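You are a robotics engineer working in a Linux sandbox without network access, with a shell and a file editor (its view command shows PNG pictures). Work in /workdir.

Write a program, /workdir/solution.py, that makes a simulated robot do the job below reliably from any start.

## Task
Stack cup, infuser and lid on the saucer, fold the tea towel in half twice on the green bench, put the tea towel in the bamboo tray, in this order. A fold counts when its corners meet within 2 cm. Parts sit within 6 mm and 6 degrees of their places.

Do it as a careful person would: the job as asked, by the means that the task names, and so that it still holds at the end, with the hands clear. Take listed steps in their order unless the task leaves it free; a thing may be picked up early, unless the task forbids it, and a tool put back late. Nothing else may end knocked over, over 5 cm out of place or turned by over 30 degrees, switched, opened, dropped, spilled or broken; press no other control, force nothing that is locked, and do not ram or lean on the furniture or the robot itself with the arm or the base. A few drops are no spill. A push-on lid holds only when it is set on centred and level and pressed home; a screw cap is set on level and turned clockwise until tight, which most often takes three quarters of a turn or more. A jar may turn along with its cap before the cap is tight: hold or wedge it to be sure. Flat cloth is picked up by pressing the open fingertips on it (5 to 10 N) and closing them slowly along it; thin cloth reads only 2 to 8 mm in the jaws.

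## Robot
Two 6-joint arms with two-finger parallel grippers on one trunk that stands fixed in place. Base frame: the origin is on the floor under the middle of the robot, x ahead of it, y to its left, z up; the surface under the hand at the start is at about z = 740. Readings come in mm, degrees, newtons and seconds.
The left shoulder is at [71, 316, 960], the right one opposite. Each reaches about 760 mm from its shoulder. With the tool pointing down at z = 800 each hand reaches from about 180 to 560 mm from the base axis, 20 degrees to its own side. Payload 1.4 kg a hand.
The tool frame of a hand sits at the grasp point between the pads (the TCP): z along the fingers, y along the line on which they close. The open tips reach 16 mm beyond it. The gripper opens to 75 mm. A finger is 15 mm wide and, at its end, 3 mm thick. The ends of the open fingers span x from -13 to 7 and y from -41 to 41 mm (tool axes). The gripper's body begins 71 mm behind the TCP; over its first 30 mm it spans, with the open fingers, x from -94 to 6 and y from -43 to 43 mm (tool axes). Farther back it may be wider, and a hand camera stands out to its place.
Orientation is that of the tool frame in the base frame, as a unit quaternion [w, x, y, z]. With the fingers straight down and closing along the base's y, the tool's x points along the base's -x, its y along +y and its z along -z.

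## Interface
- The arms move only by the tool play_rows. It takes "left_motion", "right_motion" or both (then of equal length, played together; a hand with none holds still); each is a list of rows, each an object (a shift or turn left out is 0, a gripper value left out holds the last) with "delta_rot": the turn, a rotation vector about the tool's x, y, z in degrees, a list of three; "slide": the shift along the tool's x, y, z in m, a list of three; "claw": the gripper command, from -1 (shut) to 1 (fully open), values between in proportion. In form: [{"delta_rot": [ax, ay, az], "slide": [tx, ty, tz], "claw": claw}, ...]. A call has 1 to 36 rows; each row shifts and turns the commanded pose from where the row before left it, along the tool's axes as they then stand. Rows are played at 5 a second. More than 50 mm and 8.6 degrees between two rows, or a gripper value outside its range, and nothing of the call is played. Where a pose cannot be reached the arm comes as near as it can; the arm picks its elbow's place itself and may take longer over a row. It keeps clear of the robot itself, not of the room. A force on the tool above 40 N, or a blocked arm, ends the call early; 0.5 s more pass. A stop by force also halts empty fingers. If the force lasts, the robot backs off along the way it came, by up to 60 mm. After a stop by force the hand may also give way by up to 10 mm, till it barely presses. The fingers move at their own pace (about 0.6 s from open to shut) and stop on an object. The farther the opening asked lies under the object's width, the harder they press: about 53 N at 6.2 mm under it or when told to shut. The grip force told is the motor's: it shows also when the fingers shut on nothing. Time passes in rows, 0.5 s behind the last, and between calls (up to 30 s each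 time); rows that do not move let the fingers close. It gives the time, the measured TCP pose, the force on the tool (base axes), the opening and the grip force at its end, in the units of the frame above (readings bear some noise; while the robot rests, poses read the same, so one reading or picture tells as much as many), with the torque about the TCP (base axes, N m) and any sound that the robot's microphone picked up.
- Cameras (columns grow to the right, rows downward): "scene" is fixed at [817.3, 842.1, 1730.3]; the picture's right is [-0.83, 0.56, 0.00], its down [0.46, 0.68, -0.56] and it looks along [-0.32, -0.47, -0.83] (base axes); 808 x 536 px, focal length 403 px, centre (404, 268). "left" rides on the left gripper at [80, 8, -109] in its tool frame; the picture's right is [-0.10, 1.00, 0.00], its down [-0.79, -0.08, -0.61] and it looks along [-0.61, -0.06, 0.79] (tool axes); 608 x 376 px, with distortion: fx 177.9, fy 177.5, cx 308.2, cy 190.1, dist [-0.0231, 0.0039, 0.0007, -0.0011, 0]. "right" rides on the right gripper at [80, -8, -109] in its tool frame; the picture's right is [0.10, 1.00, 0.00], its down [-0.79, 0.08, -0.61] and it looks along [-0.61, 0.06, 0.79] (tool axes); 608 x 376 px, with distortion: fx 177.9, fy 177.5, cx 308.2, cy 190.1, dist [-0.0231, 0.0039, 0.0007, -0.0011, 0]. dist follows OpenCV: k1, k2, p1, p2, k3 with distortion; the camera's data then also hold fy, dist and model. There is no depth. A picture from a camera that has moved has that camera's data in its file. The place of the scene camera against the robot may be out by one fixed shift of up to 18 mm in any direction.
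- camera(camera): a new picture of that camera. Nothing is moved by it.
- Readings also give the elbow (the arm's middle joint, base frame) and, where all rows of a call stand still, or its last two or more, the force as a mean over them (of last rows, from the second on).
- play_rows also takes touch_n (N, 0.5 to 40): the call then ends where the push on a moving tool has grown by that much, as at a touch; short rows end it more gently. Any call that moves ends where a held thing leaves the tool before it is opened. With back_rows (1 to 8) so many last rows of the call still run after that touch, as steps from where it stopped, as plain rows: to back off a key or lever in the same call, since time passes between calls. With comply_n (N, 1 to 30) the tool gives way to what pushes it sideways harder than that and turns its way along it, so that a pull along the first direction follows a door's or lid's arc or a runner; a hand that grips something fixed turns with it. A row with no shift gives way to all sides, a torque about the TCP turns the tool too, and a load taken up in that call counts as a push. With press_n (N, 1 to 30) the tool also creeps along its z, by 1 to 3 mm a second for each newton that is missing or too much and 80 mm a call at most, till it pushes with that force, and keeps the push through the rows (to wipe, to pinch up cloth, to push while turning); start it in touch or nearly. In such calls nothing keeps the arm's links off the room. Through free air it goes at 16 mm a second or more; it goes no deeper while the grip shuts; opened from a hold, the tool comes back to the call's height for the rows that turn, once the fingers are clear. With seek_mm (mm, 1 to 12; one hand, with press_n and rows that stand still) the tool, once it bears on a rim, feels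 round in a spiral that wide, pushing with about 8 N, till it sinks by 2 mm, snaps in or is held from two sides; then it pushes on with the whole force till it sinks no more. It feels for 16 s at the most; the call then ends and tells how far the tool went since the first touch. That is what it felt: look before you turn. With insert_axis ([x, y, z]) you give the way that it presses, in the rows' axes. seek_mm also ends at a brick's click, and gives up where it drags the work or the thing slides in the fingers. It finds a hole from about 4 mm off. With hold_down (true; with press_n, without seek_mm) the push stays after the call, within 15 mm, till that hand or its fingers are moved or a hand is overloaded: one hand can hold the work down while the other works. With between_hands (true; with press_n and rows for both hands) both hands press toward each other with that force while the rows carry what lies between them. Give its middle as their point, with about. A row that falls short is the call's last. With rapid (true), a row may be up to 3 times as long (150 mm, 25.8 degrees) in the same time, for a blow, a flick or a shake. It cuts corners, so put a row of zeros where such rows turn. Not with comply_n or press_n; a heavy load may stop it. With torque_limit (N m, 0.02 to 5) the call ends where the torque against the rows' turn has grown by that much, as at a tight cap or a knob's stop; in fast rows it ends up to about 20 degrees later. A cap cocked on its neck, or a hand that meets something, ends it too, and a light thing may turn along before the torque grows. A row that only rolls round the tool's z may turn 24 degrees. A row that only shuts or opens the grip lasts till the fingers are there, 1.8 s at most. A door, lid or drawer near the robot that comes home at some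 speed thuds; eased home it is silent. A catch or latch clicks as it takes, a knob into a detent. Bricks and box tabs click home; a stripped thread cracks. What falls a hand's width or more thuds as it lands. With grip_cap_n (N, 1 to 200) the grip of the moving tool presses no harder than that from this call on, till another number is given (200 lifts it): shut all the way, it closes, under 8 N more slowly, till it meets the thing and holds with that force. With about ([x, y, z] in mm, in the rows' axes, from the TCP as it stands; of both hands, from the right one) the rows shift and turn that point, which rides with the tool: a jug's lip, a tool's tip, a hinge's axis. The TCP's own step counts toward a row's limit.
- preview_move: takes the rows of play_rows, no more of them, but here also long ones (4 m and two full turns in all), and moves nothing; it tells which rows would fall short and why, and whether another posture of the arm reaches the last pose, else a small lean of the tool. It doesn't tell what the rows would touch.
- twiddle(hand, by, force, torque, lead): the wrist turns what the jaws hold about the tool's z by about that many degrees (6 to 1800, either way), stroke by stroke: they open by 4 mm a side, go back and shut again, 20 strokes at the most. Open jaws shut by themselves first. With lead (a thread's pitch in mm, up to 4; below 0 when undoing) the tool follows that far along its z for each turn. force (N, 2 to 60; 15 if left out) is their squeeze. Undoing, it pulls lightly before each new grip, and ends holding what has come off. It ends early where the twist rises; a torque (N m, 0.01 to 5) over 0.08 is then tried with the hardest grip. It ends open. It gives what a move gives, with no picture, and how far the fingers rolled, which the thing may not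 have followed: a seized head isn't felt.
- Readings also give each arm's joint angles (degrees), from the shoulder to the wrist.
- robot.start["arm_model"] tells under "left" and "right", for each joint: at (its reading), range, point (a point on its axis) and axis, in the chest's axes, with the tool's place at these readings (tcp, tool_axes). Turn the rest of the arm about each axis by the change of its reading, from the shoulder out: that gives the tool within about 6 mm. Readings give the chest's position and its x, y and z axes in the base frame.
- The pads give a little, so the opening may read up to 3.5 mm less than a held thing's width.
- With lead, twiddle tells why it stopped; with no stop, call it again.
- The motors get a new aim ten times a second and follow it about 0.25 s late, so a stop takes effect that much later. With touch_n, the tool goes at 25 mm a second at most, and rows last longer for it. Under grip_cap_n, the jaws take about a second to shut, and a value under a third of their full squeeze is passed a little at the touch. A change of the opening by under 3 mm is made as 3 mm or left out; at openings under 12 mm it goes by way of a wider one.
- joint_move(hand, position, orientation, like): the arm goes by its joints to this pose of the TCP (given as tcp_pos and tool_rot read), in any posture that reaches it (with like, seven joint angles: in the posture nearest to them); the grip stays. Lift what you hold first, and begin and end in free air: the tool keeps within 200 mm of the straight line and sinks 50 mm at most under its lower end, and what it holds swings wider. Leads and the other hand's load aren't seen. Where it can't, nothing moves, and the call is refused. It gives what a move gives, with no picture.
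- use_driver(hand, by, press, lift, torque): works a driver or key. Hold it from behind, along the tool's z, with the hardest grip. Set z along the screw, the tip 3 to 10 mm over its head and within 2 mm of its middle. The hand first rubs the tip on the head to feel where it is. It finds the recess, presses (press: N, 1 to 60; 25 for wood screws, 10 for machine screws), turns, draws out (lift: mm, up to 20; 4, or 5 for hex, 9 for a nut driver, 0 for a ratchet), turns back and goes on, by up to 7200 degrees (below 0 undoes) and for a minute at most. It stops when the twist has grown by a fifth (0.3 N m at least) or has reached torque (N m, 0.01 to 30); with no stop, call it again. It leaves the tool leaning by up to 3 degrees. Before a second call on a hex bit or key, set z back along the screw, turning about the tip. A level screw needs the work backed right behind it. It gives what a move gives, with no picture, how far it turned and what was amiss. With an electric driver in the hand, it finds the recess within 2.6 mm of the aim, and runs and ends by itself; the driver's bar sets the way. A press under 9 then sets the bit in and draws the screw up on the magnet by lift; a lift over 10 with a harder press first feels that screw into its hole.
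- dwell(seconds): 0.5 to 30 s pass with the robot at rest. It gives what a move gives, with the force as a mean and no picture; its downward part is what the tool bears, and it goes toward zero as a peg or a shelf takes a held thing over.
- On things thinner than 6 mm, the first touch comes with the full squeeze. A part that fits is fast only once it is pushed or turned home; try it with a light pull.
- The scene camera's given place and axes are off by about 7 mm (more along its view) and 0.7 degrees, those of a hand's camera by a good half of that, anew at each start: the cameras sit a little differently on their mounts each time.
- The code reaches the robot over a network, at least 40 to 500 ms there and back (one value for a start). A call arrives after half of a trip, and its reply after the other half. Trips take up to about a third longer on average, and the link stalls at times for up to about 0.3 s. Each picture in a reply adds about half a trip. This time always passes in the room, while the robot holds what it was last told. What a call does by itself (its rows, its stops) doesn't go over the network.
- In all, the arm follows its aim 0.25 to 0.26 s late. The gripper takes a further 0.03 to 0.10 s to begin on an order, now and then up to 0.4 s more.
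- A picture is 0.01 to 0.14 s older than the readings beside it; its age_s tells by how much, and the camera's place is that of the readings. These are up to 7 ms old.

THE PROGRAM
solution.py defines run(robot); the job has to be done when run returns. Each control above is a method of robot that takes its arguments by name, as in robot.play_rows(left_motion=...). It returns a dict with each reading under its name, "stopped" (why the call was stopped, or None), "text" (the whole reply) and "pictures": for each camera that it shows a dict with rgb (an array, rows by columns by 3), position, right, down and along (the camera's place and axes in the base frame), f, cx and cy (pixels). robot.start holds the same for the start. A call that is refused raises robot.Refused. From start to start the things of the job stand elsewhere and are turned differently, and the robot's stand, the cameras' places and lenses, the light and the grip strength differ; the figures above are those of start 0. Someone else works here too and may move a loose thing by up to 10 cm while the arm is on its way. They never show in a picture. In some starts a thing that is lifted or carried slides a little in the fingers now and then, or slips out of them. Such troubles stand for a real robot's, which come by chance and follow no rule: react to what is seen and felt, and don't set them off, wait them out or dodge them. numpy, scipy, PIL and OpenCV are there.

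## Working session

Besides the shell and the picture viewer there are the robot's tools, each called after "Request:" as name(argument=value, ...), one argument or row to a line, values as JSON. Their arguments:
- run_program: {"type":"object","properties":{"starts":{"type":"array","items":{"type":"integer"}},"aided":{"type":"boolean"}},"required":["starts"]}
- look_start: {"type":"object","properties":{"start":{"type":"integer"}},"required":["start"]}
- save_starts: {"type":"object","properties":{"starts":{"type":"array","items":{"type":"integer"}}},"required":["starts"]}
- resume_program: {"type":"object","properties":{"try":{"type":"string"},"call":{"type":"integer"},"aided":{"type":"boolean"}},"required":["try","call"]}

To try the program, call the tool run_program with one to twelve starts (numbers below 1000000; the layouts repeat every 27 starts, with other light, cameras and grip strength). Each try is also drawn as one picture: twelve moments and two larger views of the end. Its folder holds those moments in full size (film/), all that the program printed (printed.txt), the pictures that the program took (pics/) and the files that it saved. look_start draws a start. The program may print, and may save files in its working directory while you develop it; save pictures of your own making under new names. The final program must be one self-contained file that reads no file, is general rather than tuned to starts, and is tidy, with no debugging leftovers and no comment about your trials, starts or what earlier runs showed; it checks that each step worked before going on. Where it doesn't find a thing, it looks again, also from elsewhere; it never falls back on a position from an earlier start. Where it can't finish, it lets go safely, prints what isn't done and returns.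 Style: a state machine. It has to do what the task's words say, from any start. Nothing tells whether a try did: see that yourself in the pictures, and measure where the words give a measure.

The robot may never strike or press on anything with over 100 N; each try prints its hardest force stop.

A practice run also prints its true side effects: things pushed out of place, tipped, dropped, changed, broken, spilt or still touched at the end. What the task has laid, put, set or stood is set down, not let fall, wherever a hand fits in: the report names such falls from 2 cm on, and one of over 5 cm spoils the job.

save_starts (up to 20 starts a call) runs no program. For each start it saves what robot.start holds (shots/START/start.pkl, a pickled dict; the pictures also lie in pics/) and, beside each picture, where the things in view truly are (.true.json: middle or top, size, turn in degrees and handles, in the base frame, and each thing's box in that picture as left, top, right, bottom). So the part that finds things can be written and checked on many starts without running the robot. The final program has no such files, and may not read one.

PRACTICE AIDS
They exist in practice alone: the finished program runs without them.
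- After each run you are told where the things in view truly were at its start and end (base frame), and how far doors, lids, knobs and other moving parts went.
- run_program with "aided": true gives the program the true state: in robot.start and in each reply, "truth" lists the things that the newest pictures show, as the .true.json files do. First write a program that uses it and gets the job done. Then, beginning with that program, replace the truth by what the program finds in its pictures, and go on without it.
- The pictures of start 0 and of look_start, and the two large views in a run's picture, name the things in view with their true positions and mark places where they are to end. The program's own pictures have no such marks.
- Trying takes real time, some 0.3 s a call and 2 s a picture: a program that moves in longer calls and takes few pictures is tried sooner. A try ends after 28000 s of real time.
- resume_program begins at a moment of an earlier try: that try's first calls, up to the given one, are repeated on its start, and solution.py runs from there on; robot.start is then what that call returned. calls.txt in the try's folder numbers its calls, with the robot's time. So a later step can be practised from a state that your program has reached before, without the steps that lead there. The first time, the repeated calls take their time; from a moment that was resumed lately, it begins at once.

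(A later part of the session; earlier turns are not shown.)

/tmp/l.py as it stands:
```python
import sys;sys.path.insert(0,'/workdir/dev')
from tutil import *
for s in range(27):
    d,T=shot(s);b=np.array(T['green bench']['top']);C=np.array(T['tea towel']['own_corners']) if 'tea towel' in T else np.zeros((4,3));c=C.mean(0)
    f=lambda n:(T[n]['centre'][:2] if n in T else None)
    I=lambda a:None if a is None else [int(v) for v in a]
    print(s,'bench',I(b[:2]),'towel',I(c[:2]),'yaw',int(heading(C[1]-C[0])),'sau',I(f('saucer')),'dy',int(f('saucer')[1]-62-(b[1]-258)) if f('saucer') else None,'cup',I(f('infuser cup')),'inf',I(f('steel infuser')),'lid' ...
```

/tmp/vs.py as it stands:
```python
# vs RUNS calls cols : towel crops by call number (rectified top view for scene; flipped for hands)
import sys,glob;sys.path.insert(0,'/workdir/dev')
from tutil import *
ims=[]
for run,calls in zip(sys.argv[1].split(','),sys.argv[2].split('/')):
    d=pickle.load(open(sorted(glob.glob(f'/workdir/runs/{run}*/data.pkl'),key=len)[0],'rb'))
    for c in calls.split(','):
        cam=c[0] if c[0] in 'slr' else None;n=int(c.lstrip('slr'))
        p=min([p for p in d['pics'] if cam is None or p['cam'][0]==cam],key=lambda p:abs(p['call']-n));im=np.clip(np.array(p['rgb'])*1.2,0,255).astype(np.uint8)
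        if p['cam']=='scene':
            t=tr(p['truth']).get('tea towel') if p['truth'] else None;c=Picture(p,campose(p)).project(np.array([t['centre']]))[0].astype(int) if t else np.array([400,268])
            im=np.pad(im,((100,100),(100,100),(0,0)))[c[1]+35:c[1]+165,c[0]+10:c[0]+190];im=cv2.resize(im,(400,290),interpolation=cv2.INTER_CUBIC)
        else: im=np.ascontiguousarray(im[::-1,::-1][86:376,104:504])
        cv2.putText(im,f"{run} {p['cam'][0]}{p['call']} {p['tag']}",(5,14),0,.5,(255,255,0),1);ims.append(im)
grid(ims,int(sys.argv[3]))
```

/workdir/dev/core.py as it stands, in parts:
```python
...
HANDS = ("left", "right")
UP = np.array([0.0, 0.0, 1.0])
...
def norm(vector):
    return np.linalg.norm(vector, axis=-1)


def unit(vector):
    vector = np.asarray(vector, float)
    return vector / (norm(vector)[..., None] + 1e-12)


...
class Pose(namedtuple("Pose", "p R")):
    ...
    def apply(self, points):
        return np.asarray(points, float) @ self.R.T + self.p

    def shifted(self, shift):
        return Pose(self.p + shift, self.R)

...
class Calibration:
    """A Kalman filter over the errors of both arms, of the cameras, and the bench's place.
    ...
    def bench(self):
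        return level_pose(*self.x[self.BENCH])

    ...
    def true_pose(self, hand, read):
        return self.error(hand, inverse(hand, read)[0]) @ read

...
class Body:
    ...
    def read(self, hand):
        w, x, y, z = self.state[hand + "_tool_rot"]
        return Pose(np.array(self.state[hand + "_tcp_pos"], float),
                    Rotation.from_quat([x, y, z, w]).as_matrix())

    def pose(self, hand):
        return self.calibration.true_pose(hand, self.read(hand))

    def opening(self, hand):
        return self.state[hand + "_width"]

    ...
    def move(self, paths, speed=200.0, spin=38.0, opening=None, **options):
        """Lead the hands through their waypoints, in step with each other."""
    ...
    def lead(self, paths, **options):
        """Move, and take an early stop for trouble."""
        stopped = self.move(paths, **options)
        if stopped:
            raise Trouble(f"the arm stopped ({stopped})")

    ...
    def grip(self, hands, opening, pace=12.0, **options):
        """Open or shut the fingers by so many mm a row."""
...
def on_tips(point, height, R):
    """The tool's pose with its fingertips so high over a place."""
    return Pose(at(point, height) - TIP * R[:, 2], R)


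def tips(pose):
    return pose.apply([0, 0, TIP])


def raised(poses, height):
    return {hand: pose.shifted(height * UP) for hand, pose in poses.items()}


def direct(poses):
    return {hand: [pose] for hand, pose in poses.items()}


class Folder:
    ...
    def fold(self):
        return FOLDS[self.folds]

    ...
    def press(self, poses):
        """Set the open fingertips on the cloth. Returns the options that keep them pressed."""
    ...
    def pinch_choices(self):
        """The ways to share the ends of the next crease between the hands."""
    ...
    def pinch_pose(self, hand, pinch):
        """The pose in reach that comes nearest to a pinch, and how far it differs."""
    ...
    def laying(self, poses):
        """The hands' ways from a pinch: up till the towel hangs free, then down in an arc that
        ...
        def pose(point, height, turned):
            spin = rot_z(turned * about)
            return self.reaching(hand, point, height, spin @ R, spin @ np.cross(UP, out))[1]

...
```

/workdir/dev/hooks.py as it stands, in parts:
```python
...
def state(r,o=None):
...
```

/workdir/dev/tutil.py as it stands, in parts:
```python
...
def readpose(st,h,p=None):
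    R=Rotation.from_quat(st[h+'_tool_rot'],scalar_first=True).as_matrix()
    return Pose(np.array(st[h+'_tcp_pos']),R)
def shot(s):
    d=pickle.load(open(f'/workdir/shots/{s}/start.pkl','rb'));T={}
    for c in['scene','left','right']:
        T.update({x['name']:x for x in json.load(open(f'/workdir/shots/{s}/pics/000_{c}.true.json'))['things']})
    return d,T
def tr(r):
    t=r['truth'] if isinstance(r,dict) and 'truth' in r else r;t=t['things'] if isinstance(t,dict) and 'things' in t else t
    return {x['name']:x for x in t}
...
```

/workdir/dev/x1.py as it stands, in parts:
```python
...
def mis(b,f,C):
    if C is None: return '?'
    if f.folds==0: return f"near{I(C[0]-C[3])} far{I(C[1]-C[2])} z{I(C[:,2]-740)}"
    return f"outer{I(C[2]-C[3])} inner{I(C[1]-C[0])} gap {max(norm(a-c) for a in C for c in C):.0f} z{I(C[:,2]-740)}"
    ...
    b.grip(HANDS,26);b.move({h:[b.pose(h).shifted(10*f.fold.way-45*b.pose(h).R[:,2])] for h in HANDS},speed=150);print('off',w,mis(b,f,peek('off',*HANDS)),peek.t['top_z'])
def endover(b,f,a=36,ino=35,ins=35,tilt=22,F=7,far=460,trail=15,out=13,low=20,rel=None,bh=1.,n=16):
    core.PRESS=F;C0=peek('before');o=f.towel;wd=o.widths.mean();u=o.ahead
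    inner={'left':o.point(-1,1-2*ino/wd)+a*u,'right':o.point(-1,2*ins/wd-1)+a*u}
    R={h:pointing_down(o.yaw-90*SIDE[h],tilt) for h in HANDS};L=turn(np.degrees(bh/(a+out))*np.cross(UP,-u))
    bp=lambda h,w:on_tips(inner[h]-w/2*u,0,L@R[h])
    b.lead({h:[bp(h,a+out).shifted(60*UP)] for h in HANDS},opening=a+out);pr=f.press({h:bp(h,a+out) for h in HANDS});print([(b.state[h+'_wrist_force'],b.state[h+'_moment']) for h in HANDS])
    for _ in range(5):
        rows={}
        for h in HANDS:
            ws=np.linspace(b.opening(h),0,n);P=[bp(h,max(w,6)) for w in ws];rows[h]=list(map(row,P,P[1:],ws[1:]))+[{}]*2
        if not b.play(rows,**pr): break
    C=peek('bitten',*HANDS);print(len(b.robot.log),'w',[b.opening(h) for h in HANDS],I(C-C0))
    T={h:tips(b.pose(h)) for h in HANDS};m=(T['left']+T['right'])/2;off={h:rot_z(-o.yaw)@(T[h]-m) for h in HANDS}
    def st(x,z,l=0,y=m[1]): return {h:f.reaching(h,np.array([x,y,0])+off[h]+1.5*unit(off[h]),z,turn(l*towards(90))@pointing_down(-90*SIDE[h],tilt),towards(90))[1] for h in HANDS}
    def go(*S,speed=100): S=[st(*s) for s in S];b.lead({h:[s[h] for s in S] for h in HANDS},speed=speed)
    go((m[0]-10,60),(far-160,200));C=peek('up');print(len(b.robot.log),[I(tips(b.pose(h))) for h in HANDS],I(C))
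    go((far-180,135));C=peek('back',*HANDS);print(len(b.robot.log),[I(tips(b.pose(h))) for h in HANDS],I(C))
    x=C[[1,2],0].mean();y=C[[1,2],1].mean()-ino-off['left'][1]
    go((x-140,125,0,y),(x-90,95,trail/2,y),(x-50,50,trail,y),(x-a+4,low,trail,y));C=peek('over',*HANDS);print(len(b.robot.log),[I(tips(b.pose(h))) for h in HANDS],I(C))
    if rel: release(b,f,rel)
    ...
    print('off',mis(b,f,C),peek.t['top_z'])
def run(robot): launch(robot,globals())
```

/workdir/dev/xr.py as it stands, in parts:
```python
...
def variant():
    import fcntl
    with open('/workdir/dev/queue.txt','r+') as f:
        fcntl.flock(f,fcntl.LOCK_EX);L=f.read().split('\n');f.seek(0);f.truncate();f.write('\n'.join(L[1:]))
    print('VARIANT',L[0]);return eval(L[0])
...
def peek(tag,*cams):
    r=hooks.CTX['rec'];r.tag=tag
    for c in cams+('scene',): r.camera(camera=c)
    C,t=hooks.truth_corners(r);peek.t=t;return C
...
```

View /tmp/b.png

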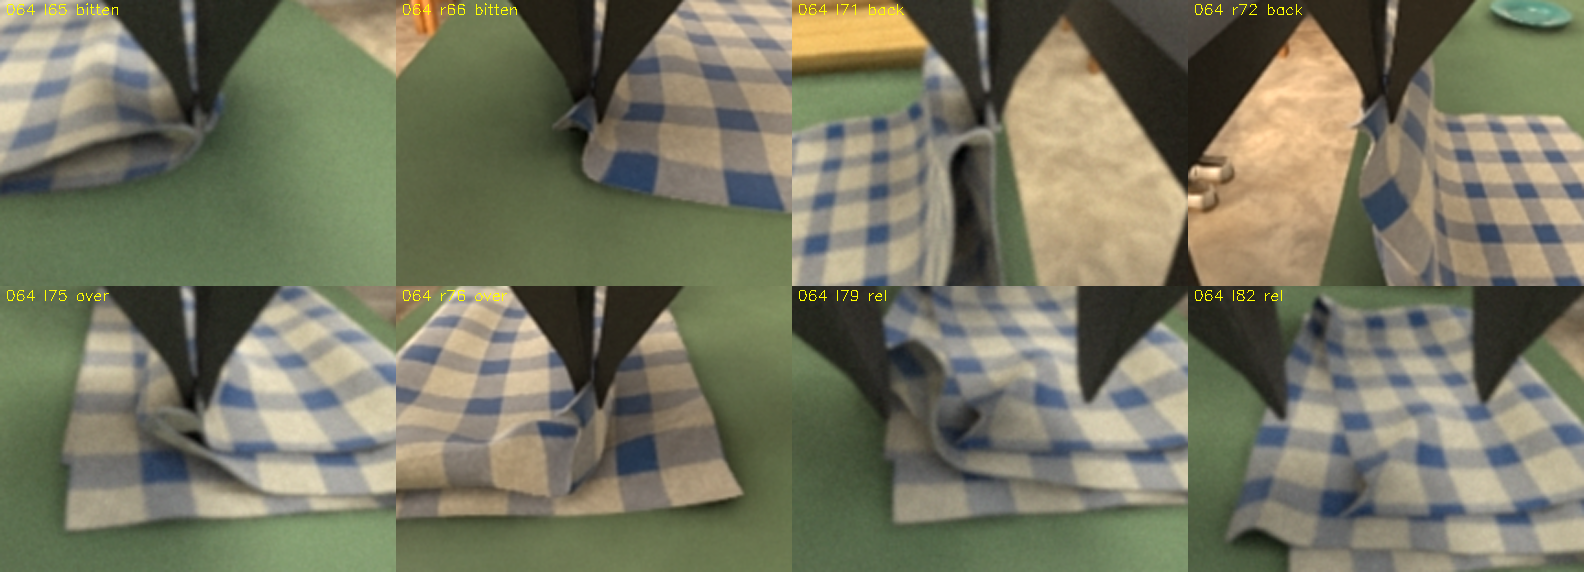

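View /tmp/a.png

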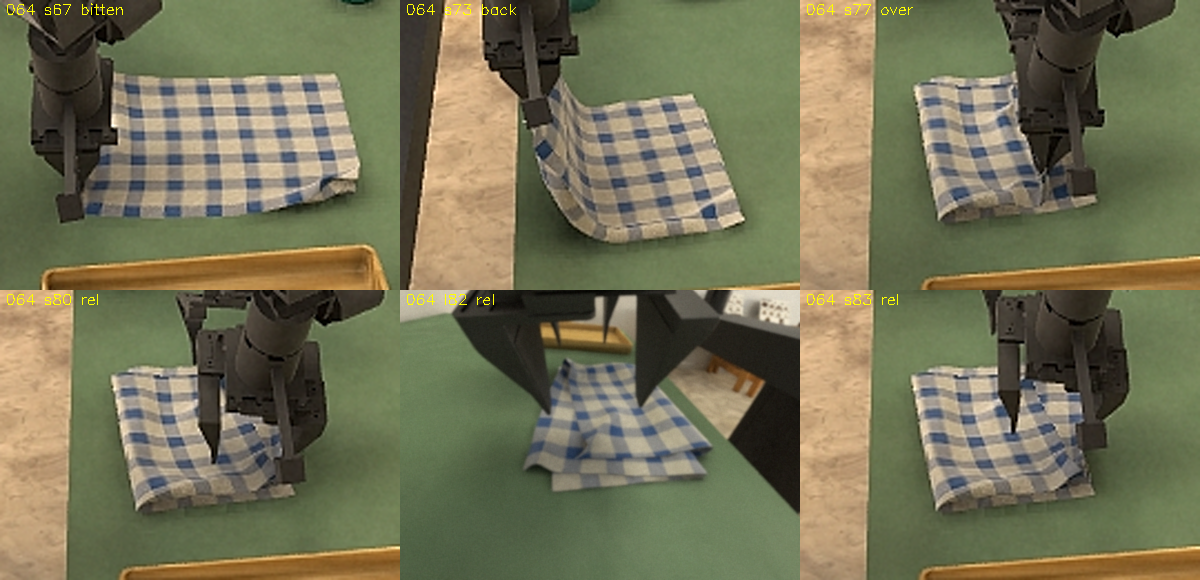

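```bash
cd /workdir
for r in runs/04[5-9]* runs/05[0-3]*; do echo "== $r"; grep -v "^truly" $r/printed.txt | cut -c1-230 | head -12; done
```

```text
== runs/045_start17
VARIANT dict(run='044_start17',call=60,do='steps',cams=('left',))
0 63 ['[332,-4,795]', '[582,0,786]'] [2.4, 1.8] near[16,-391,-2] far[16,-401,0] z[1,1,1,3] [-205,-197,204,186]
1 66 ['[334,44,941]', '[583,49,943]'] [2.4, 1.8] near[0,-88,0] far[-3,-69,0] z[1,1,1,1] [-3,24,93,85]
2 69 ['[324,158,992]', '[575,160,990]'] [2.4, 1.8] near[-9,-18,5] far[-13,-7,-13] z[38,30,43,33] [142,160,167,160]
3 72 ['[321,69,950]', '[572,75,948]'] [2.4, 1.8] near[-6,-28,0] far[-11,-1,-1] z[1,1,2,1] [51,107,108,79]
4 75 ['[321,-20,892]', '[574,-21,892]'] [2.4, 1.8] near[-8,-27,-2] far[-9,1,-1] z[1,1,2,3] [55,99,98,82]
5 78 ['[323,-78,821]', '[577,-75,823]'] [2.4, 1.8] near[-8,-25,-2] far[-9,0,-1] z[1,1,2,3] [56,97,97,81]
6 81 ['[322,-119,760]', '[577,-115,758]'] [2.4, 1.8] near[-9,-25,-2] far[-10,1,-1] z[1,1,2,3] [58,95,94,83]
7 84 ['[323,-137,750]', '[577,-132,750]'] [2.4, 1.8] near[-8,-20,-3] far[-9,2,-1] z[1,1,2,4] [52,85,83,72]
open near[-9,-20,-3] far[-10,1,-1] z[1,1,2,4]
off near[-9,-20,-3] far[-9,1,-1] z[1,1,2,4] 756.0
== runs/046_start5
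VARIANT dict(run='044_start5',call=71,do='steps',cams=('left','right'))
0 75 ['[457,37,792]', '[452,-118,794]'] [3.3, 3.3] outer[246,-7,-4] inner[251,-15,1] gap 253 z[1,2,1,5] [335,586,580,334]
1 79 ['[390,36,867]', '[388,-118,866]'] [3.3, 3.3] outer[103,-1,-1] inner[108,-8,0] gap 110 z[1,1,2,3] [341,449,443,340]
2 83 ['[221,32,919]', '[222,-119,920]'] [3.3, 3.3] outer[45,1,5] inner[40,-5,1] gap 46 z[33,34,40,35] [205,245,246,201]
3 87 ['[310,36,875]', '[313,-120,875]'] [3.3, 3.3] outer[60,1,-1] inner[37,-4,0] gap 60 z[1,1,1,2] [269,306,327,267]
4 91 ['[367,38,838]', '[370,-119,836]'] [3.3, 3.3] outer[45,-1,-2] inner[26,-6,0] gap 45 z[1,1,1,3] [276,302,320,275]
5 95 ['[401,37,790]', '[404,-120,789]'] [3.3, 3.3] outer[45,-1,-3] inner[26,-6,0] gap 45 z[1,1,1,4] [276,302,320,275]
6 99 ['[422,37,759]', '[425,-118,760]'] [3.3, 3.3] outer[40,1,-3] inner[23,-5,0] gap 41 z[1,1,1,4] [280,303,320,280]
7 103 ['[437,37,749]', '[439,-117,752]'] [3.3, 3.3] outer[25,-2,-4] inner[11,-8,0] gap 27 z[1,1,1,5] [297,308,323,298]
open outer[28,-3,-4] inner[12,-8,0] gap 29 z[1,1,1,5]
off outer[28,-3,-4] inner[12,-8,0] gap 29 z[1,1,1,5] 777.0
== runs/047_start17
VARIANT dict(run='044_start17',call=60,do='lay',extra=(20,))
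3 62 ['[325,160,985]', '[575,160,974]'] near[-7,-9,4] far[-13,-11,-12] z[31,15,27,27] [142,157,168,151]
7 64 ['[319,-83,762]', '[571,-77,758]'] near[-8,-19,-2] far[-10,-1,-2] z[1,1,3,3] [103,136,137,122]
8 66 ['[322,-138,751]', '[575,-133,748]'] near[-7,-9,-4] far[-8,1,-1] z[1,1,2,5] [61,84,83,70]
extra near[-7,-8,-4] far[-8,1,-1] z[1,1,2,5] [42,64,63,50]
off near[-7,-9,-4] far[-8,1,-1] z[1,1,2,5] 755.0
== runs/048_start5
VARIANT dict(run='044_start5',call=71,do='lay',extra=(20,))
3 73 ['[249,35,909]', '[250,-117,910]'] outer[51,1,5] inner[45,-4,0] gap 51 z[25,25,31,26] [225,270,272,221]
7 75 ['[417,36,762]', '[420,-121,760]'] outer[27,2,-4] inner[12,-6,-1] gap 27 z[2,1,1,5] [275,287,300,273]
8 77 ['[459,37,755]', '[467,-119,753]'] outer[12,1,-6] inner[1,-6,-2] gap 20 z[4,2,1,7] [317,318,328,316]
extra outer[13,1,-6] inner[1,-6,-2] gap 20 z[4,2,1,7] [336,337,348,335]
off outer[13,1,-6] inner[2,-7,-2] gap 20 z[4,2,1,7] 771.0
== runs/049_start5
VARIANT dict(run='044_start5',call=45,do='lay',extra=(20,))
3 47 ['[574,163,976]', '[323,161,983]'] near[7,-12,-2] far[3,-7,3] z[28,17,14,30] [159,156,163,171]
7 49 ['[572,-87,764]', '[321,-81,761]'] near[3,-10,-4] far[3,-12,-1] z[1,2,3,5] [123,101,113,133]
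8 51 ['[578,-136,754]', '[327,-132,751]'] near[5,-3,-4] far[4,-12,-1] z[1,2,3,5] [79,61,73,82]
extra near[6,-4,-4] far[5,-12,-1] z[1,2,3,5] [60,39,51,64]
off near[6,-3,-4] far[5,-12,-1] z[1,2,3,5] 758.0
== runs/050_start17
VARIANT dict(run='044_start17',call=60,do='chain',back=75,steps=((20,4,-15,15),(20,10,0,15),(20,10,20,20),(20,4,20,20)),release=45)
['[320,-63,755]', '[573,-53,748]'] near[-7,-12,-3] far[-9,0,-1] z[1,1,2,4]
(20, 4, -15, 15)  [0, 0] ['[327,-82,746]', '[580,-75,747]'] [2.1, 1.8] near[-8,-11,-3] far[-9,0,-1] z[1,1,2,4]
(20, 10, 0, 15)  [0, 0] ['[318,-99,747]', '[573,-101,748]'] [2.1, 1.8] near[-6,-8,-4] far[-8,1,-1] z[1,1,2,5]
(20, 10, 20, 20)  [2, 0] ['[323,-117,748]', '[576,-118,750]'] [2.1, 1.8] near[-6,-7,-4] far[-7,1,-1] z[1,1,2,5]
(20, 4, 20, 20)  [4, 0] ['[324,-131,747]', '[578,-132,746]'] [2.1, 1.8] near[-4,-5,-4] far[-6,0,-1] z[1,1,2,5]
off near[-5,-4,-4] far[-6,1,-1] z[1,1,2,5] 754.0
== runs/051_start5
VARIANT dict(run='044_start5',call=71,do='chain',back=30,steps=((20,6,20,20),(20,12,40,40),(20,7,40,40),(20,7,55,55)),release=20)
['[431,37,755]', '[437,-121,751]'] outer[10,1,-7] inner[2,-6,-1] gap 19 z[4,3,1,8]
(20, 6, 20, 20)  [0, 0] ['[447,36,752]', '[460,-119,746]'] [3.0, 3.7] outer[8,0,-7] inner[-1,-7,-1] gap 19 z[4,3,1,8]
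(20, 12, 40, 40)  [11, 11] ['[479,35,750]', '[482,-118,752]'] [3.0, 3.7] outer[6,-1,-7] inner[-3,-7,-1] gap 19 z[4,3,1,8]
(20, 7, 40, 40)  [13, 13] ['[490,36,748]', '[495,-117,747]'] [3.0, 3.7] outer[6,-1,-7] inner[-3,-7,-1] gap 19 z[4,3,1,8]
(20, 7, 55, 55)  [22, 22] ['[518,34,746]', '[518,-118,746]'] [2.6, 3.7] outer[5,-1,-7] inner[-3,-7,-1] gap 19 z[4,3,1,8]
off outer[6,-1,-7] inner[-3,-7,-1] gap 19 z[4,3,1,8] 772.0
== runs/052_start17
== runs/053_start11
[41 42] PINCHED [2.2,2.2] [-0.3,2.8]
Traceback (most recent call last):
  File "solution.py", line 25, in run
    f.lay(again(f.pinch));f.survey();note('FOLDED',f.towel,hooks.state(r))
                          ~~~~~~~~^^
  File "/workdir/dev/core.py", line 1394, in survey
    self.body.travel(goals, self.blocks(), PINCH_OPENING)
    ~~~~~~~~~~~~~~~~^^^^^^^^^^^^^^^^^^^^^^^^^^^^^^^^^^^^^
  File "/workdir/dev/core.py", line 1018, in travel
    raise Trouble("no free way for the arm")
core.Trouble: no free way for the arm
== runs/053_start17
[41 44] PINCHED [1.8,1.8] [-1.7,2.9]
Traceback (most recent call last):
  File "solution.py", line 25, in run
    f.lay(again(f.pinch));f.survey();note('FOLDED',f.towel,hooks.state(r))
    ~~~~~^^^^^^^^^^^^^^^^
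  File "/workdir/dev/core.py", line 1566, in lay
    body.lead({hand: path[3:-2] for hand, path in paths.items()}, speed=120)
    ~~~~~~~~~^^^^^^^^^^^^^^^^^^^^^^^^^^^^^^^^^^^^^^^^^^^^^^^^^^^^^^^^^^^^^^^
  File "/workdir/dev/core.py", line 994, in lead
    raise Trouble(f"the arm stopped ({stopped})")
core.Trouble: the arm stopped (out of reach)
== runs/053_start4
[24 19] REFUSED -0.78
[24 19] TROUBLE the hands can't get at the towel's middle
[30 21] REFUSED -0.78
[30 21] TROUBLE the hands can't get at the towel's middle
[36 24] REFUSED -0.78
[36 24] TROUBLE the hands can't get at the towel's middle
Traceback (most recent call last):
  File "solution.py", line 25, in run
    f.lay(again(f.pinch));f.survey();note('FOLDED',f.towel,hooks.state(r))
          ~~~~~^^^^^^^^^
  File "solution.py", line 9, in again
    try: return step()
== runs/053_start5
[41 62] PINCHED [4.4,1.9] [-10.1,2.2]
[51 82] FOLDED [468,-13] yaw -4.8 d[321,326] w[229,227]  || HALF [-7,-2,-4] [-5,-3,-2] at [[324,113],[639,81]] top 765.0
[67 103] PINCHED [2.2,2.2] [0.5,2.0]
[69 114] TROUBLE the pinch did not take the towel
[88 141] PINCHED [3.7,6.3] [8.1,-7.0]
[98 165] FOLDED [380,-23] yaw -28.7 d[164,208] w[252,322]  || [[221,-85,738],[359,39,741],[342,110,741],[355,82,745]] top 776.0
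[104 165] TROUBLE no free way for the arm
[115 172] TROUBLE no free way for the arm
[126 178] TROUBLE no free way for the arm
Traceback (most recent call last):
  File "solution.py", line 26, in run
    f.put_in_tray(*again(f.bite));f.look()
```

```bash
cd /workdir; cat /tmp/plan2.py; python3 /tmp/l.py | head -40
```

```text
import sys;sys.path.insert(0,'/workdir/dev')
from tutil import *
import core
L=[]
core.note=lambda *a:L.append(a)
def mutual(a,b):
    A=balls('left',a,48);B=balls('right',b,48);return (norm(A[:,None,:3]-B[None,:,:3])-A[:,None,3]-B[None,:,3]).min()
for s in (map(int,sys.argv[1].split(',')) if len(sys.argv)>1 else range(27)):
    d,T=shot(s);b=np.array(T['green bench']['top'],float)
    body=Body.__new__(Body);body.calibration=Calibration(b[:2]);st=Stacker(body);f=Folder(body,st)
    p=true_foot(T,'saucer')
    for part in STACK: st.where[part]=upright(at(p,part.seat))
    st.handle=-90
    C=np.array(T['tea towel']['own_corners'],float);C[:,2]=740;f.towel=Outline(C);f.tray=Outline(rectangle([150,112.5])+b+[-150,-370,0]);f.size=np.array([312,455.])
    sh=f.shift_needed();f.towel=Outline(C+sh);o=f'{s} b{b[:2].astype(int)} sh{sh[:2].round()}';t=time.time()
    for k in (0,1):
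        f.folds=k;best=None
        for pin in f.pinch_choices():
            L.clear()
            try:
                costs,poses=zip(*(f.pinch_pose(h,pin[h]) for h in HANDS));poses=dict(zip(HANDS,poses));c,paths=f.laying(poses)
            except Trouble as e: continue
            room=min(room_for(h,q,48,f.blocks()) for h in HANDS for q in [poses[h]]+paths[h]);mu=[int(mutual(a,b_)) for a,b_ in zip([poses['left']]+paths['left'],[poses['right']]+paths['right'])]
            tot=sum(costs)+c+5*max(0,-room)+5*max(0,-20-min(mu))+10*(pin["left"].ahead>0)
            if best is None or tot<best[0]: best=(tot,f" | {'L' if pin['left'].ahead>0 else 'R'} {[l[2:] for l in L if l[0]=='skew']} lay {max(L[-1][1]):.0f} end{np.round(L[-1][1][-2:]).astype(int)} room {room:.0f} mut {mu[0]},{min(mu[1:])}",paths)
        if not best: o+=' NONE';break
        o+=best[1];e=sum(tips(best[2][h][-1]) for h in HANDS)/2
        f.towel=Outline(rectangle([156,112])+at(e+[0,112,0],0))
    print(o,f'{time.time()-t:.1f}s')
0 bench [595, 50] towel [421, 46] yaw -3 sau [477, 398] dy 544 cup [308, 425] inf [432, 558] lid [693, 327] L [174, 531, 1024] R [274, 15, 957]
1 bench [495, -50] towel [337, -51] yaw -2 sau [372, 409] dy 655 cup [217, 299] inf [336, 251] lid [661, 382] L [308, 245, 958] R [274, 5, 958]
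2 bench [545, 50] towel [424, 60] yaw 0 sau [454, 390] dy 536 cup [258, 361] inf [590, 336] lid [391, 543] L [299, 361, 1032] R [271, 26, 958]
3 bench [545, 0] towel [471, 16] yaw 1 sau [475, 334] dy 530 cup [268, 405] inf [715, 350] lid [452, 471] L [351, 294, 978] R [272, -16, 958]
4 bench [545, -200] towel [385, -202] yaw 1 sau [438, 134] dy 530 cup [281, 247] inf [660, 63] lid [560, 215] L [310, 123, 1003] R [294, -157, 1003]
5 bench [595, 50] towel [427, 63] yaw 4 sau [473, 415] dy 561 cup [319, 376] inf [652, 495] lid [688, 261] L [319, 369, 995] R [272, -7, 958]
6 bench [545, -50] towel [429, -54] yaw 0 sau [333, 410] dy 656 cup [327, 246] inf [656, 260] lid [629, 418] L [324, 224, 979] R [268, -55, 1001]
7 bench [545, 50] towel [452, 55] yaw 6 sau [441, 368] dy 514 cup [276, 360] inf [682, 299] lid [537, 513] L [178, 530, 994] R [273, -9, 958]
8 bench [545, -50] towel [397, -29] yaw -3 sau [486, 256] dy 502 cup [264, 371] inf [743, 234] lid [476, 386] L [374, 283, 957] R [322, -86, 958]
9 bench [495, 0] towel [351, 26] yaw -2 sau [403, 325] dy 521 cup [216, 439] inf [615, 293] lid [432, 503] L [321, 286, 1001] R [273, 7, 958]
10 bench [595, 0] towel [443, 15] yaw 3 sau [479, 338] dy 534 cup [338, 399] inf [713, 211] lid [514, 471] L [201, 518, 959] R [272, -20, 959]
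11 bench [495, -50] towel [336, -19] yaw 0 sau [363, 295] dy 541 cup [215, 260] inf [627, 168] lid [457, 450] L [214, 510, 957] R [270, -44, 958]
12 bench [545, -100] towel [390, -106] yaw 0 sau [291, 284] dy 580 cup [503, 393] inf [667, 73] lid [657, 306] L [344, 194, 958] R [268, -54, 984]
13 bench [595, -50] towel [490, -47] yaw 6 sau [355, 435] dy 681 cup [320, 268] inf [667, 305] lid [548, 328] L [360, 251, 958] R [268, -55, 958]
14 bench [595, 0] towel [417, 13] yaw -2 sau [454, 385] dy 581 cup [322, 310] inf [652, 352] lid [570, 512] L [283, 276, 990] R [273, 8, 959]
15 bench [495, -50] towel [341, -20] yaw 3 sau [374, 298] dy 544 cup [215, 325] inf [579, 139] lid [489, 474] L [324, 227, 988] R [270, -24, 959]
16 bench [595, 0] towel [507, -8] yaw 1 sau [516, 313] dy 509 cup [318, 414] inf [720, 327] lid [512, 450] L [307, 302, 1012] R [269, -48, 958]
17 bench [545, 0] towel [378, -2] yaw 1 sau [460, 343] dy 539 cup [242, 377] inf [599, 383] lid [731, 358] L [301, 255, 957] R [273, -22, 958]
18 bench [545, -100] towel [397, -107] yaw 2 sau [483, 215] dy 511 cup [241, 248] inf [700, 361] lid [716, 233] L [325, 224, 958] R [318, -99, 959]
19 bench [545, -50] towel [376, -58] yaw -2 sau [400, 442] dy 688 cup [330, 254] inf [613, 257] lid [542, 420] L [202, 517, 959] R [271, -26, 959]
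20 bench [495, -50] towel [378, -41] yaw -3 sau [359, 265] dy 511 cup [213, 267] inf [640, 184] lid [363, 417] L [336, 204, 978] R [269, -47, 958]
21 bench [595, -100] towel [460, -94] yaw 0 sau [493, 241] dy 537 cup [328, 221] inf [675, 129] lid [557, 397] L [327, 223, 982] R [321, -94, 957]
22 bench [545, 0] towel [459, 31] yaw -14 sau [382, 490] dy 686 cup [291, 305] inf [534, 354] lid [660, 500] L [209, 614, 959] R [273, -1, 959]
23 bench [645, -150] towel [510, -144] yaw 0 sau [557, 174] dy 520 cup [374, 231] inf [737, 51] lid [531, 325] L [261, 462, 957] R [348, -182, 958]
24 bench [595, -100] towel [445, -89] yaw 0 sau [469, 238] dy 534 cup [326, 282] inf [615, 227] lid [602, 385] L [236, 492, 957] R [317, -103, 958]
25 bench [545, -50] towel [387, -20] yaw 1 sau [457, 272] dy 518 cup [269, 379] inf [635, 170] lid [646, 341] L [317, 270, 1004] R [272, -32, 982]
26 bench [495, -100] towel [336, -109] yaw -1 sau [366, 341] dy 637 cup [212, 256] inf [593, 196] lid [615, 346] L [341, 268, 959] R [399, -301, 959]
```

```bash
cd /workdir; grep -n -E "towel|aim|PINCHED|pressed" runs/044_start17/notes.txt | cut -c1-200 | sed -n 5,16p; grep -E "towel|aim|PINCHED|pressed|top|down" runs/053_start11/notes.txt | cut -c1-200 | tail -8; tail -3 runs/053_start11/printed.txt
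```

```text
11:[45 44] towel [453,-2] yaw 1.6 d[318,318] w[456,445] || err [[-3,-2],[-1,4],[1,-3],[-2,0]] top 743.0
21:[51 48] towel [454,-2] yaw 1.6 d[316,317] w[455,452] || err [[-2,0],[-1,0],[0,0],[-2,1]] top 743.0
22:[51 48] aim left [331.6,-4.7,740.0] [0.3,0.2,0.0]
23:[51 48] aim right [576.4,1.2,740.0] [0.1,0.1,0.0]
24:[56 55] pressed [1.1,-0.8,3.8] [5.3,1.7,2.7]
25:[60 63] PINCHED [2.4,1.8] [-0.2,0.1] [458,0] yaw 2.1 d[316,319] w[419,416] || err [[-1,-1],[0,2],[2,-1],[0,1]] top 759.0
29:[69 79] towel [437,-37] yaw 3.4 d[316,329] w[227,230] || HALF [-8,-16,-3] [-12,5,-2] at [[275,69],[593,83]] top 757.0
36:[76 84] towel [438,-36] yaw 3.1 d[321,330] w[219,233] || HALF [-8,-16,-3] [-12,5,-2] at [[276,69],[593,83]] top 757.0
37:[76 84] aim left [432.6,41.8,740.0] [-0.3,-0.3,0.0]
38:[76 84] aim right [444.8,-122.0,740.0] [1.0,2.0,0.0]
39:[82 92] pressed [-0.4,0.2,4.2] [-0.5,-0.2,4.5]
40:[86 99] PINCHED [1.8,3.9] [15.0,3.2] [436,-37] yaw 4.1 d[292,310] w[211,239] || HALF [-22,-19,-3] [2,0,-2] at [[294,66],[574,84]] top 758.0
[25 23] towel [454,-21] yaw 1.1 d[319,315] w[455,448] || err [[-4,-2],[1,2],[4,0],[-3,-2]] top 750.0
[31 27] towel [453,-21] yaw 1.1 d[319,315] w[455,450] || err [[-5,-1],[0,1],[3,1],[-4,0]] top 750.0
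[31 27] aim left [329.2,-23.6,740.0] [-0.2,-0.4,0.0]
[31 27] aim right [576.6,-19.3,740.0] [0.0,-0.1,0.0]
[37 34] pressed [0.9,0.2,2.1] [5.5,1.6,2.7]
[41 42] PINCHED [2.2,2.2] [-0.3,2.8] [459,-20] yaw 2.0 d[320,321] w[415,418] || err [[-6,2],[0,1],[10,2],[-4,0]] top 759.0
[42 46] top [2.2,2.2]
[44 52] down [326.7,-105.0,747.2] [583.5,-100.6,747.6]
  File "/workdir/dev/core.py", line 1018, in travel
    raise Trouble("no free way for the arm")
core.Trouble: no free way for the arm
```

```bash
cd /workdir; python3 - <<'E'
s=open('dev/x1.py').read()
a=s.index("def endover");b=s.index("def run(robot)")
open('dev/x3_endover.py','w').write(s[a:b])
s=s[:a]+'''def f1(b,f,bias=(0,0),trail=(12,8),apart=15,F=7,far='right',W=48,cams=()):
    core.PRESS=F;C0=peek('before');core.FOLDS=[core.FOLDS[0]._replace(trail=dict(zip(HANDS,trail)),apart=apart),core.FOLDS[1]]
    pin=f.pinch_choices()[far=='left'];P={h:f.pinch_pose(h,pin[h])[1].shifted(d*f.fold.way) for h,d in zip(HANDS,bias)}
    b.move(direct(raised(P,30)),opening=W);pr=f.press(P);M=[b.state[h+'_moment'][0] for h in HANDS];b.grip(HANDS,0,10,**pr);C=peek('pinched',*cams)
    print('M',M,'w',[b.opening(h) for h in HANDS],'moved',I((C-C0)[:,1]))
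    paths=f.laying({h:on_tips(tips(b.pose(h)),0,P[h].R) for h in HANDS})[1]
    b.lead({h:p[:3] for h,p in paths.items()},speed=120);print('hang',mis(b,f,peek('hang',*cams)))
    b.lead({h:p[3:-2] for h,p in paths.items()},speed=120);b.lead({h:p[-2:] for h,p in paths.items()},speed=70)
    b.grip(HANDS,26);b.move({h:[b.pose(h).shifted(10*f.fold.way+45*UP)] for h in HANDS},speed=150);print('off',len(b.robot.log),mis(b,f,peek('off')),peek.t['top_z'])
'''+s[b:]
open('dev/x1.py','w').write(s)
open('dev/queue.txt','w').write("""dict(run='044_start17',call=51,do='f1')
dict(run='044_start17',call=51,do='f1',bias=(4,0))
""")
E
```

```text
(no output)
```

Request:
resume_program(
  try="044_start17",
  call=51,
  aided=true,
)

```text
start 17: the program ran to its end; ended at 76 s after 15 calls; force stops 0; side effects: none; picture: runs/065_start17/film.png
truly, at the start (base frame, mm): saucer middle [460.0, 343.0, 748.0], turned -80.0 degrees; infuser cup middle [242.0, 377.0, 776.0], turned 62.0 degrees; steel infuser middle [599.0, 383.0, 769.0], turned 141.0 degrees; cup lid middle [731.0, 358.0, 755.0], turned 56.0 degrees; tea towel middle [378.0, -3.0, 741.0], its own corners [[230.0, -234.0, 741.0], [540.0, -228.0, 741.0], [529.0, 230.0, 741.0], [215.0, 221.0, 743.0]], 99% lying open; green bench top [545.0, 0.0, 740.0], turned -90.0 degrees; linen tray top [395.0, -370.0, 745.0], turned -90.0 degrees; bamboo tray middle [395.0, -370.0, 755.0], turned -90.0 degrees
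truly, at the end (base frame, mm): saucer middle [460.0, 343.0, 748.0], turned -80.0 degrees; infuser cup middle [242.0, 377.0, 776.0], turned 62.0 degrees; steel infuser middle [599.0, 383.0, 769.0], turned 141.0 degrees; cup lid middle [731.0, 358.0, 755.0], turned 56.0 degrees; tea towel middle [443.0, 1.0, 742.0], its own corners [[279.0, 100.0, 741.0], [593.0, 117.0, 741.0], [600.0, 118.0, 743.0], [285.0, 108.0, 744.0]], 52% lying open; green bench top [545.0, 0.0, 740.0], turned -90.0 degrees; linen tray top [395.0, -370.0, 745.0], turned -90.0 degrees; bamboo tray middle [395.0, -370.0, 755.0], turned -90.0 degrees
VARIANT dict(run='044_start17',call=51,do='f1')
M [-0.02, -0.01] w [2.4, 1.8] moved [15,20,-12,-22]
hang near[-10,-5,5] far[-14,-21,-12] z[24,12,24,19]
off 65 near[-6,-8,-3] far[-7,-1,-2] z[1,1,3,4] 755.0
```

Request:
resume_program(
  try="044_start17",
  call=51,
  aided=true,
)

```text
start 17: the program ran to its end; ended at 78 s after 17 calls; force stops 0; side effects: none; picture: runs/066_start17/film.png
truly, at the start (base frame, mm): saucer middle [460.0, 343.0, 748.0], turned -80.0 degrees; infuser cup middle [242.0, 377.0, 776.0], turned 62.0 degrees; steel infuser middle [599.0, 383.0, 769.0], turned 141.0 degrees; cup lid middle [731.0, 358.0, 755.0], turned 56.0 degrees; tea towel middle [378.0, -3.0, 741.0], its own corners [[230.0, -234.0, 741.0], [540.0, -228.0, 741.0], [529.0, 230.0, 741.0], [215.0, 221.0, 743.0]], 99% lying open; green bench top [545.0, 0.0, 740.0], turned -90.0 degrees; linen tray top [395.0, -370.0, 745.0], turned -90.0 degrees; bamboo tray middle [395.0, -370.0, 755.0], turned -90.0 degrees
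truly, at the end (base frame, mm): saucer middle [460.0, 343.0, 748.0], turned -80.0 degrees; infuser cup middle [242.0, 377.0, 776.0], turned 62.0 degrees; steel infuser middle [599.0, 383.0, 769.0], turned 141.0 degrees; cup lid middle [731.0, 358.0, 755.0], turned 56.0 degrees; tea towel middle [441.0, 0.0, 741.0], its own corners [[276.0, 98.0, 741.0], [590.0, 118.0, 741.0], [597.0, 118.0, 742.0], [280.0, 103.0, 745.0]], 52% lying open; green bench top [545.0, 0.0, 740.0], turned -90.0 degrees; linen tray top [395.0, -370.0, 745.0], turned -90.0 degrees; bamboo tray middle [395.0, -370.0, 755.0], turned -90.0 degrees
VARIANT dict(run='044_start17',call=51,do='f1',bias=(4,0))
M [0.11, 0.0] w [2.4, 1.8] moved [15,20,-13,-23]
hang near[-11,-7,5] far[-15,-16,-13] z[23,11,24,18]
off 67 near[-4,-5,-4] far[-7,0,-1] z[1,1,2,5] 753.0
```

```bash
cd /workdir; cat > /tmp/lop.py <<'E'
import sys,glob;sys.path.insert(0,'/workdir/dev')
from tutil import *
for s in range(0,27,3):
    C=np.array(shot(s)[1]['tea towel']['own_corners'],float);print(s,norm(C-np.roll(C,-1,0)).round(),norm(C[:2]-C[2:]).round(),C[:,2])
for run in ['065','066','044_start17','044_start5','053_start11','053_start17','053_start5']:
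    d=pickle.load(open(sorted(glob.glob(f'/workdir/runs/{run}*/data.pkl'),key=len)[0],'rb'));top=None
    for p in d['pics']:
        T=tr(p['truth']) if p['truth'] else {}
        if 'green bench' in T: top=np.array(T['green bench']['top'])
        st=p['state']
        if p['cam']=='scene' and 'tea towel' in T and st['left_width']<8 and st['left_tcp_pos'][2]<780:
            c=Calibration([0,0]);c.x=p['x'];C=c.bench.apply(np.array(T['tea towel']['own_corners'])-top)
            t=[tips(c.true_pose(h,readpose(st,h))) for h in HANDS];t.sort(key=lambda a:a[0]);u=unit((t[1]-t[0])*[1,1,0]);n=np.cross(UP,u)
            D=(C-t[0])@n;print(run,p['call'],'across',D.round(1),'near',(-D[0]-D[3]).round(1),'far',(-D[1]-D[2]).round(1),'along',((C-t[0])@u).round(1),st['left_width'],st['right_width']);break
E
python3 /tmp/lop.py
```

```text
0 [310. 458. 314. 454.] [552. 554.] [741. 741. 741. 743.]
3 [311. 457. 314. 454.] [551. 555.] [741. 741. 741. 743.]
6 [311. 457. 313. 454.] [551. 554.] [741. 741. 741. 743.]
9 [311. 457. 314. 455.] [552. 554.] [741. 741. 741. 743.]
12 [310. 457. 314. 454.] [551. 553.] [741. 741. 741. 743.]
15 [311. 458. 314. 454.] [552. 554.] [741. 741. 741. 743.]
18 [310. 458. 314. 455.] [552. 554.] [741. 741. 741. 743.]
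21 [311. 458. 314. 455.] [553. 554.] [741. 741. 741. 743.]
24 [311. 457. 314. 454.] [551. 554.] [741. 741. 741. 743.]
065 59 across [-211.1 -208.3  212.1  206.3] near 4.8 far -3.8 along [-31.9 283.4 280.3 -36.1] 2.4 1.8
066 61 across [-207.  -210.2  209.2  209.5] near -2.5 far 1.0 along [-36.8 278.5 283.3 -34.2] 2.4 1.8
044_start17 60 across [-209.1 -209.9  209.4  208.3] near 0.8 far 0.5 along [-36.3 278.9 279.6 -36.7] 2.4 1.8
044_start5 45 across [-205.3 -207.9  211.3  212. ] near -6.8 far -3.4 along [-34.7 280.1 280.9 -35. ] 1.9 2.2
053_start11 41 across [-210.  -207.8  208.7  207.2] near 2.8 far -0.9 along [-30.4 284.8 273.4 -32.7] 2.2 2.2
053_start17 41 across [-210.7 -208.1  210.3  206.8] near 3.9 far -2.2 along [-33.3 282.  280.2 -37.2] 1.8 1.8
053_start5 41 across [-203.6 -207.8  191.2  213.4] near -9.7 far 16.6 along [-36.2 280.6 297.9 -18.4] 4.4 1.9
```

```bash
cd /workdir; cat > dev/queue.txt <<'E'
dict(run='044_start17',call=51,do='f1',apart=0,trail=(12,12))
dict(run='044_start17',call=51,do='f1',apart=0,trail=(8,-10))
E
```

```text
(no output)
```

Request:
resume_program(
  try="044_start17",
  call=51,
  aided=true,
)

```text
start 17: the program ran to its end; ended at 78 s after 17 calls; force stops 0; side effects: none; picture: runs/067_start17/film.png
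truly, at the start (base frame, mm): saucer middle [460.0, 343.0, 748.0], turned -80.0 degrees; infuser cup middle [242.0, 377.0, 776.0], turned 62.0 degrees; steel infuser middle [599.0, 383.0, 769.0], turned 141.0 degrees; cup lid middle [731.0, 358.0, 755.0], turned 56.0 degrees; tea towel middle [378.0, -3.0, 741.0], its own corners [[230.0, -234.0, 741.0], [540.0, -228.0, 741.0], [529.0, 230.0, 741.0], [215.0, 221.0, 743.0]], 99% lying open; green bench top [545.0, 0.0, 740.0], turned -90.0 degrees; linen tray top [395.0, -370.0, 745.0], turned -90.0 degrees; bamboo tray middle [395.0, -370.0, 755.0], turned -90.0 degrees
truly, at the end (base frame, mm): saucer middle [460.0, 343.0, 748.0], turned -80.0 degrees; infuser cup middle [242.0, 377.0, 776.0], turned 62.0 degrees; steel infuser middle [599.0, 383.0, 769.0], turned 141.0 degrees; cup lid middle [731.0, 358.0, 755.0], turned 56.0 degrees; tea towel middle [441.0, 0.0, 741.0], its own corners [[276.0, 99.0, 741.0], [591.0, 117.0, 741.0], [597.0, 117.0, 743.0], [281.0, 105.0, 745.0]], 52% lying open; green bench top [545.0, 0.0, 740.0], turned -90.0 degrees; linen tray top [395.0, -370.0, 745.0], turned -90.0 degrees; bamboo tray middle [395.0, -370.0, 755.0], turned -90.0 degrees
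VARIANT dict(run='044_start17',call=51,do='f1',apart=0,trail=(12,12))
M [-0.09, 0.04] w [2.4, 1.8] moved [15,21,-12,-23]
hang near[-8,-5,3] far[-13,-23,-12] z[21,10,22,18]
off 67 near[-5,-6,-4] far[-6,0,-2] z[1,1,3,5] 755.0
```

Request:
resume_program(
  try="044_start17",
  call=51,
  aided=true,
)

```text
start 17: the program ran to its end; ended at 73 s after 13 calls; force stops 0; side effects: tea towel is still touched; picture: runs/068_start17/film.png
truly, at the start (base frame, mm): saucer middle [460.0, 343.0, 748.0], turned -80.0 degrees; infuser cup middle [242.0, 377.0, 776.0], turned 62.0 degrees; steel infuser middle [599.0, 383.0, 769.0], turned 141.0 degrees; cup lid middle [731.0, 358.0, 755.0], turned 56.0 degrees; tea towel middle [378.0, -3.0, 741.0], its own corners [[230.0, -234.0, 741.0], [540.0, -228.0, 741.0], [529.0, 230.0, 741.0], [215.0, 221.0, 743.0]], 99% lying open; green bench top [545.0, 0.0, 740.0], turned -90.0 degrees; linen tray top [395.0, -370.0, 745.0], turned -90.0 degrees; bamboo tray middle [395.0, -370.0, 755.0], turned -90.0 degrees
truly, at the end (base frame, mm): saucer middle [460.0, 343.0, 748.0], turned -80.0 degrees; infuser cup middle [242.0, 377.0, 776.0], turned 62.0 degrees; steel infuser middle [599.0, 383.0, 769.0], turned 141.0 degrees; cup lid middle [731.0, 358.0, 755.0], turned 56.0 degrees; tea towel middle [442.0, 65.0, 752.0], its own corners [[279.0, 160.0, 741.0], [593.0, 174.0, 741.0], [602.0, 175.0, 743.0], [286.0, 175.0, 744.0]], 45% lying open; green bench top [545.0, 0.0, 740.0], turned -90.0 degrees; linen tray top [395.0, -370.0, 745.0], turned -90.0 degrees; bamboo tray middle [395.0, -370.0, 755.0], turned -90.0 degrees
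VARIANT dict(run='044_start17',call=51,do='f1',apart=0,trail=(8,-10))
M [0.0, -0.03] w [2.1, 1.8] moved [16,20,-11,-22]
hang near[-8,-6,2] far[-12,-16,-11] z[23,7,18,21]
Traceback (most recent call last):
  File "/workdir/dev/xr.py", line 25, in launch
    try: table[v.pop('do')](b,f,**v)
         ~~~~~~~~~~~~~~~~~~^^^^^^^^^
  File "/workdir/dev/x1.py", line 60, in f1
    b.lead({h:p[3:-2] for h,p in paths.items()},speed=120);b.lead({h:p[-2:] for h,p in paths.items()},speed=70)
    ~~~~~~^^^^^^^^^^^^^^^^^^^^^^^^^^^^^^^^^^^^^^^^^^^^^^^^
  File "/workdir/dev/core.py", line 994, in lead
    raise Trouble(f"the arm stopped ({stopped})")
core.Trouble: the arm stopped (out of reach)
```

```bash
cd /workdir; grep -E "skew|laying" runs/067*/notes.txt runs/053_start11/notes.txt runs/053_start17/notes.txt runs/044_start5/notes.txt runs/053_start5/notes.txt| cut -c1-200 | head -40; python3 /tmp/vs.py 067,045 s61,s63,s67/l68,l71,l83 3
```

```text
runs/067_start17/notes.txt:[52 49] skew left 0 0 0
runs/067_start17/notes.txt:[52 49] skew right 0 0 0
runs/067_start17/notes.txt:[61 65] laying [0.0,2.0,0.0,12.9,0.0,27.6,0.0,20.0,0.0,6.2,0.0,0.0,0.0,0.0,0.0,0.0,0.0,0.0]
runs/053_start11/notes.txt:[25 23] skew left 0 0 0
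runs/053_start11/notes.txt:[25 23] skew right 0 0 0
runs/053_start11/notes.txt:[25 23] laying [0.0,0.0,0.0,4.1,0.0,17.6,0.0,15.2,0.0,4.1,0.0,0.0,0.0,0.0,0.0,0.0,2.0,0.0]
runs/053_start11/notes.txt:[25 23] skew left 2 0 0
runs/053_start11/notes.txt:[25 23] skew right 0 0 0
runs/053_start11/notes.txt:[25 23] laying [0.0,0.0,0.0,0.0,0.0,0.0,0.0,0.0,0.0,0.0,6.2,0.0,12.9,0.0,15.2,0.0,20.0,0.0]
runs/053_start11/notes.txt:[41 42] laying [0.0,0.0,0.0,6.2,0.0,17.6,0.0,15.2,0.0,4.1,0.0,0.0,0.0,0.0,0.0,0.0,2.0,0.0]
runs/053_start17/notes.txt:[25 23] skew left 0 0 0
runs/053_start17/notes.txt:[25 23] skew right 0 0 0
runs/053_start17/notes.txt:[25 23] laying [0.0,0.0,0.0,6.2,0.0,20.0,0.0,15.2,0.0,4.1,0.0,0.0,0.0,0.0,0.0,0.0,2.0,0.0]
runs/053_start17/notes.txt:[25 23] skew left 0 0 0
runs/053_start17/notes.txt:[25 23] skew right 0 0 0
runs/053_start17/notes.txt:[25 23] laying [0.0,0.0,0.0,0.0,0.0,2.0,0.0,0.0,0.0,0.0,8.4,0.0,15.2,0.0,15.2,0.0,20.0,0.0]
runs/053_start17/notes.txt:[41 44] laying [0.0,0.0,0.0,6.2,0.0,20.0,0.0,15.2,0.0,4.1,0.0,0.0,0.0,0.0,0.0,0.0,2.0,0.0]
runs/044_start5/notes.txt:[29 34] skew left 0 0 0
runs/044_start5/notes.txt:[29 34] skew right 10 0 0
runs/044_start5/notes.txt:[29 34] laying [0.0,0.0,0.0,4.1,0.0,12.9,0.0,2.0,0.0,0.0,0.0,0.0,0.0,0.0,0.0,0.0]
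runs/044_start5/notes.txt:[29 34] skew left 0 0 0
runs/044_start5/notes.txt:[29 34] skew right 0 0 0
runs/044_start5/notes.txt:[29 34] laying [0.0,0.0,0.0,0.0,0.0,0.0,0.0,0.0,0.0,0.0,0.0,0.0,4.1,0.0,6.2,0.0]
runs/044_start5/notes.txt:[45 63] laying [0.0,0.0,0.0,0.0,0.0,0.0,0.0,0.0,0.0,0.0,0.0,0.0,4.1,0.0,6.2,0.0]
runs/044_start5/notes.txt:[55 82] skew left 0 0 0
runs/044_start5/notes.txt:[55 82] skew right 0 0 0
runs/044_start5/notes.txt:[55 82] laying [0.0,0.0,0.0,0.0,0.0,0.0,0.0,0.0,0.0,0.0,0.0,0.0,0.0,0.0,0.0,0.0]
runs/044_start5/notes.txt:[71 107] laying [0.0,0.0,0.0,0.0,0.0,0.0,0.0,0.0,0.0,0.0,0.0,0.0,0.0,0.0,0.0,0.0]
runs/053_start5/notes.txt:[25 29] skew left 0 0 0
runs/053_start5/notes.txt:[25 29] skew right 14 0 0
runs/053_start5/notes.txt:[25 29] laying [0.0,0.0,0.0,4.1,0.0,12.9,0.0,8.4,0.0,0.0,0.0,0.0,0.0,0.0,0.0,0.0,2.0,0.0]
runs/053_start5/notes.txt:[25 29] skew left 0 0 0
runs/053_start5/notes.txt:[25 29] skew right 0 0 0
runs/053_start5/notes.txt:[25 29] laying [0.0,0.0,0.0,0.0,0.0,2.0,0.0,0.0,0.0,0.0,6.2,0.0,12.9,0.0,15.2,0.0,20.0,0.0]
runs/053_start5/notes.txt:[41 62] laying [0.0,0.0,0.0,0.0,0.0,2.0,0.0,0.0,0.0,0.0,6.2,0.0,12.9,0.0,15.2,0.0,20.0,0.0]
runs/053_start5/notes.txt:[51 82] skew left 0 0 0
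runs/053_start5/notes.txt:[51 82] skew right 0 0 0
runs/053_start5/notes.txt:[51 82] laying [0.0,0.0,0.0,0.0,0.0,0.0,0.0,0.0,0.0,0.0,0.0,0.0,2.0,2.0,2.0,4.1,6.2,6.2]
runs/053_start5/notes.txt:[74 118] skew left 0 0 0
runs/053_start5/notes.txt:[74 118] skew right 0 0 0
```

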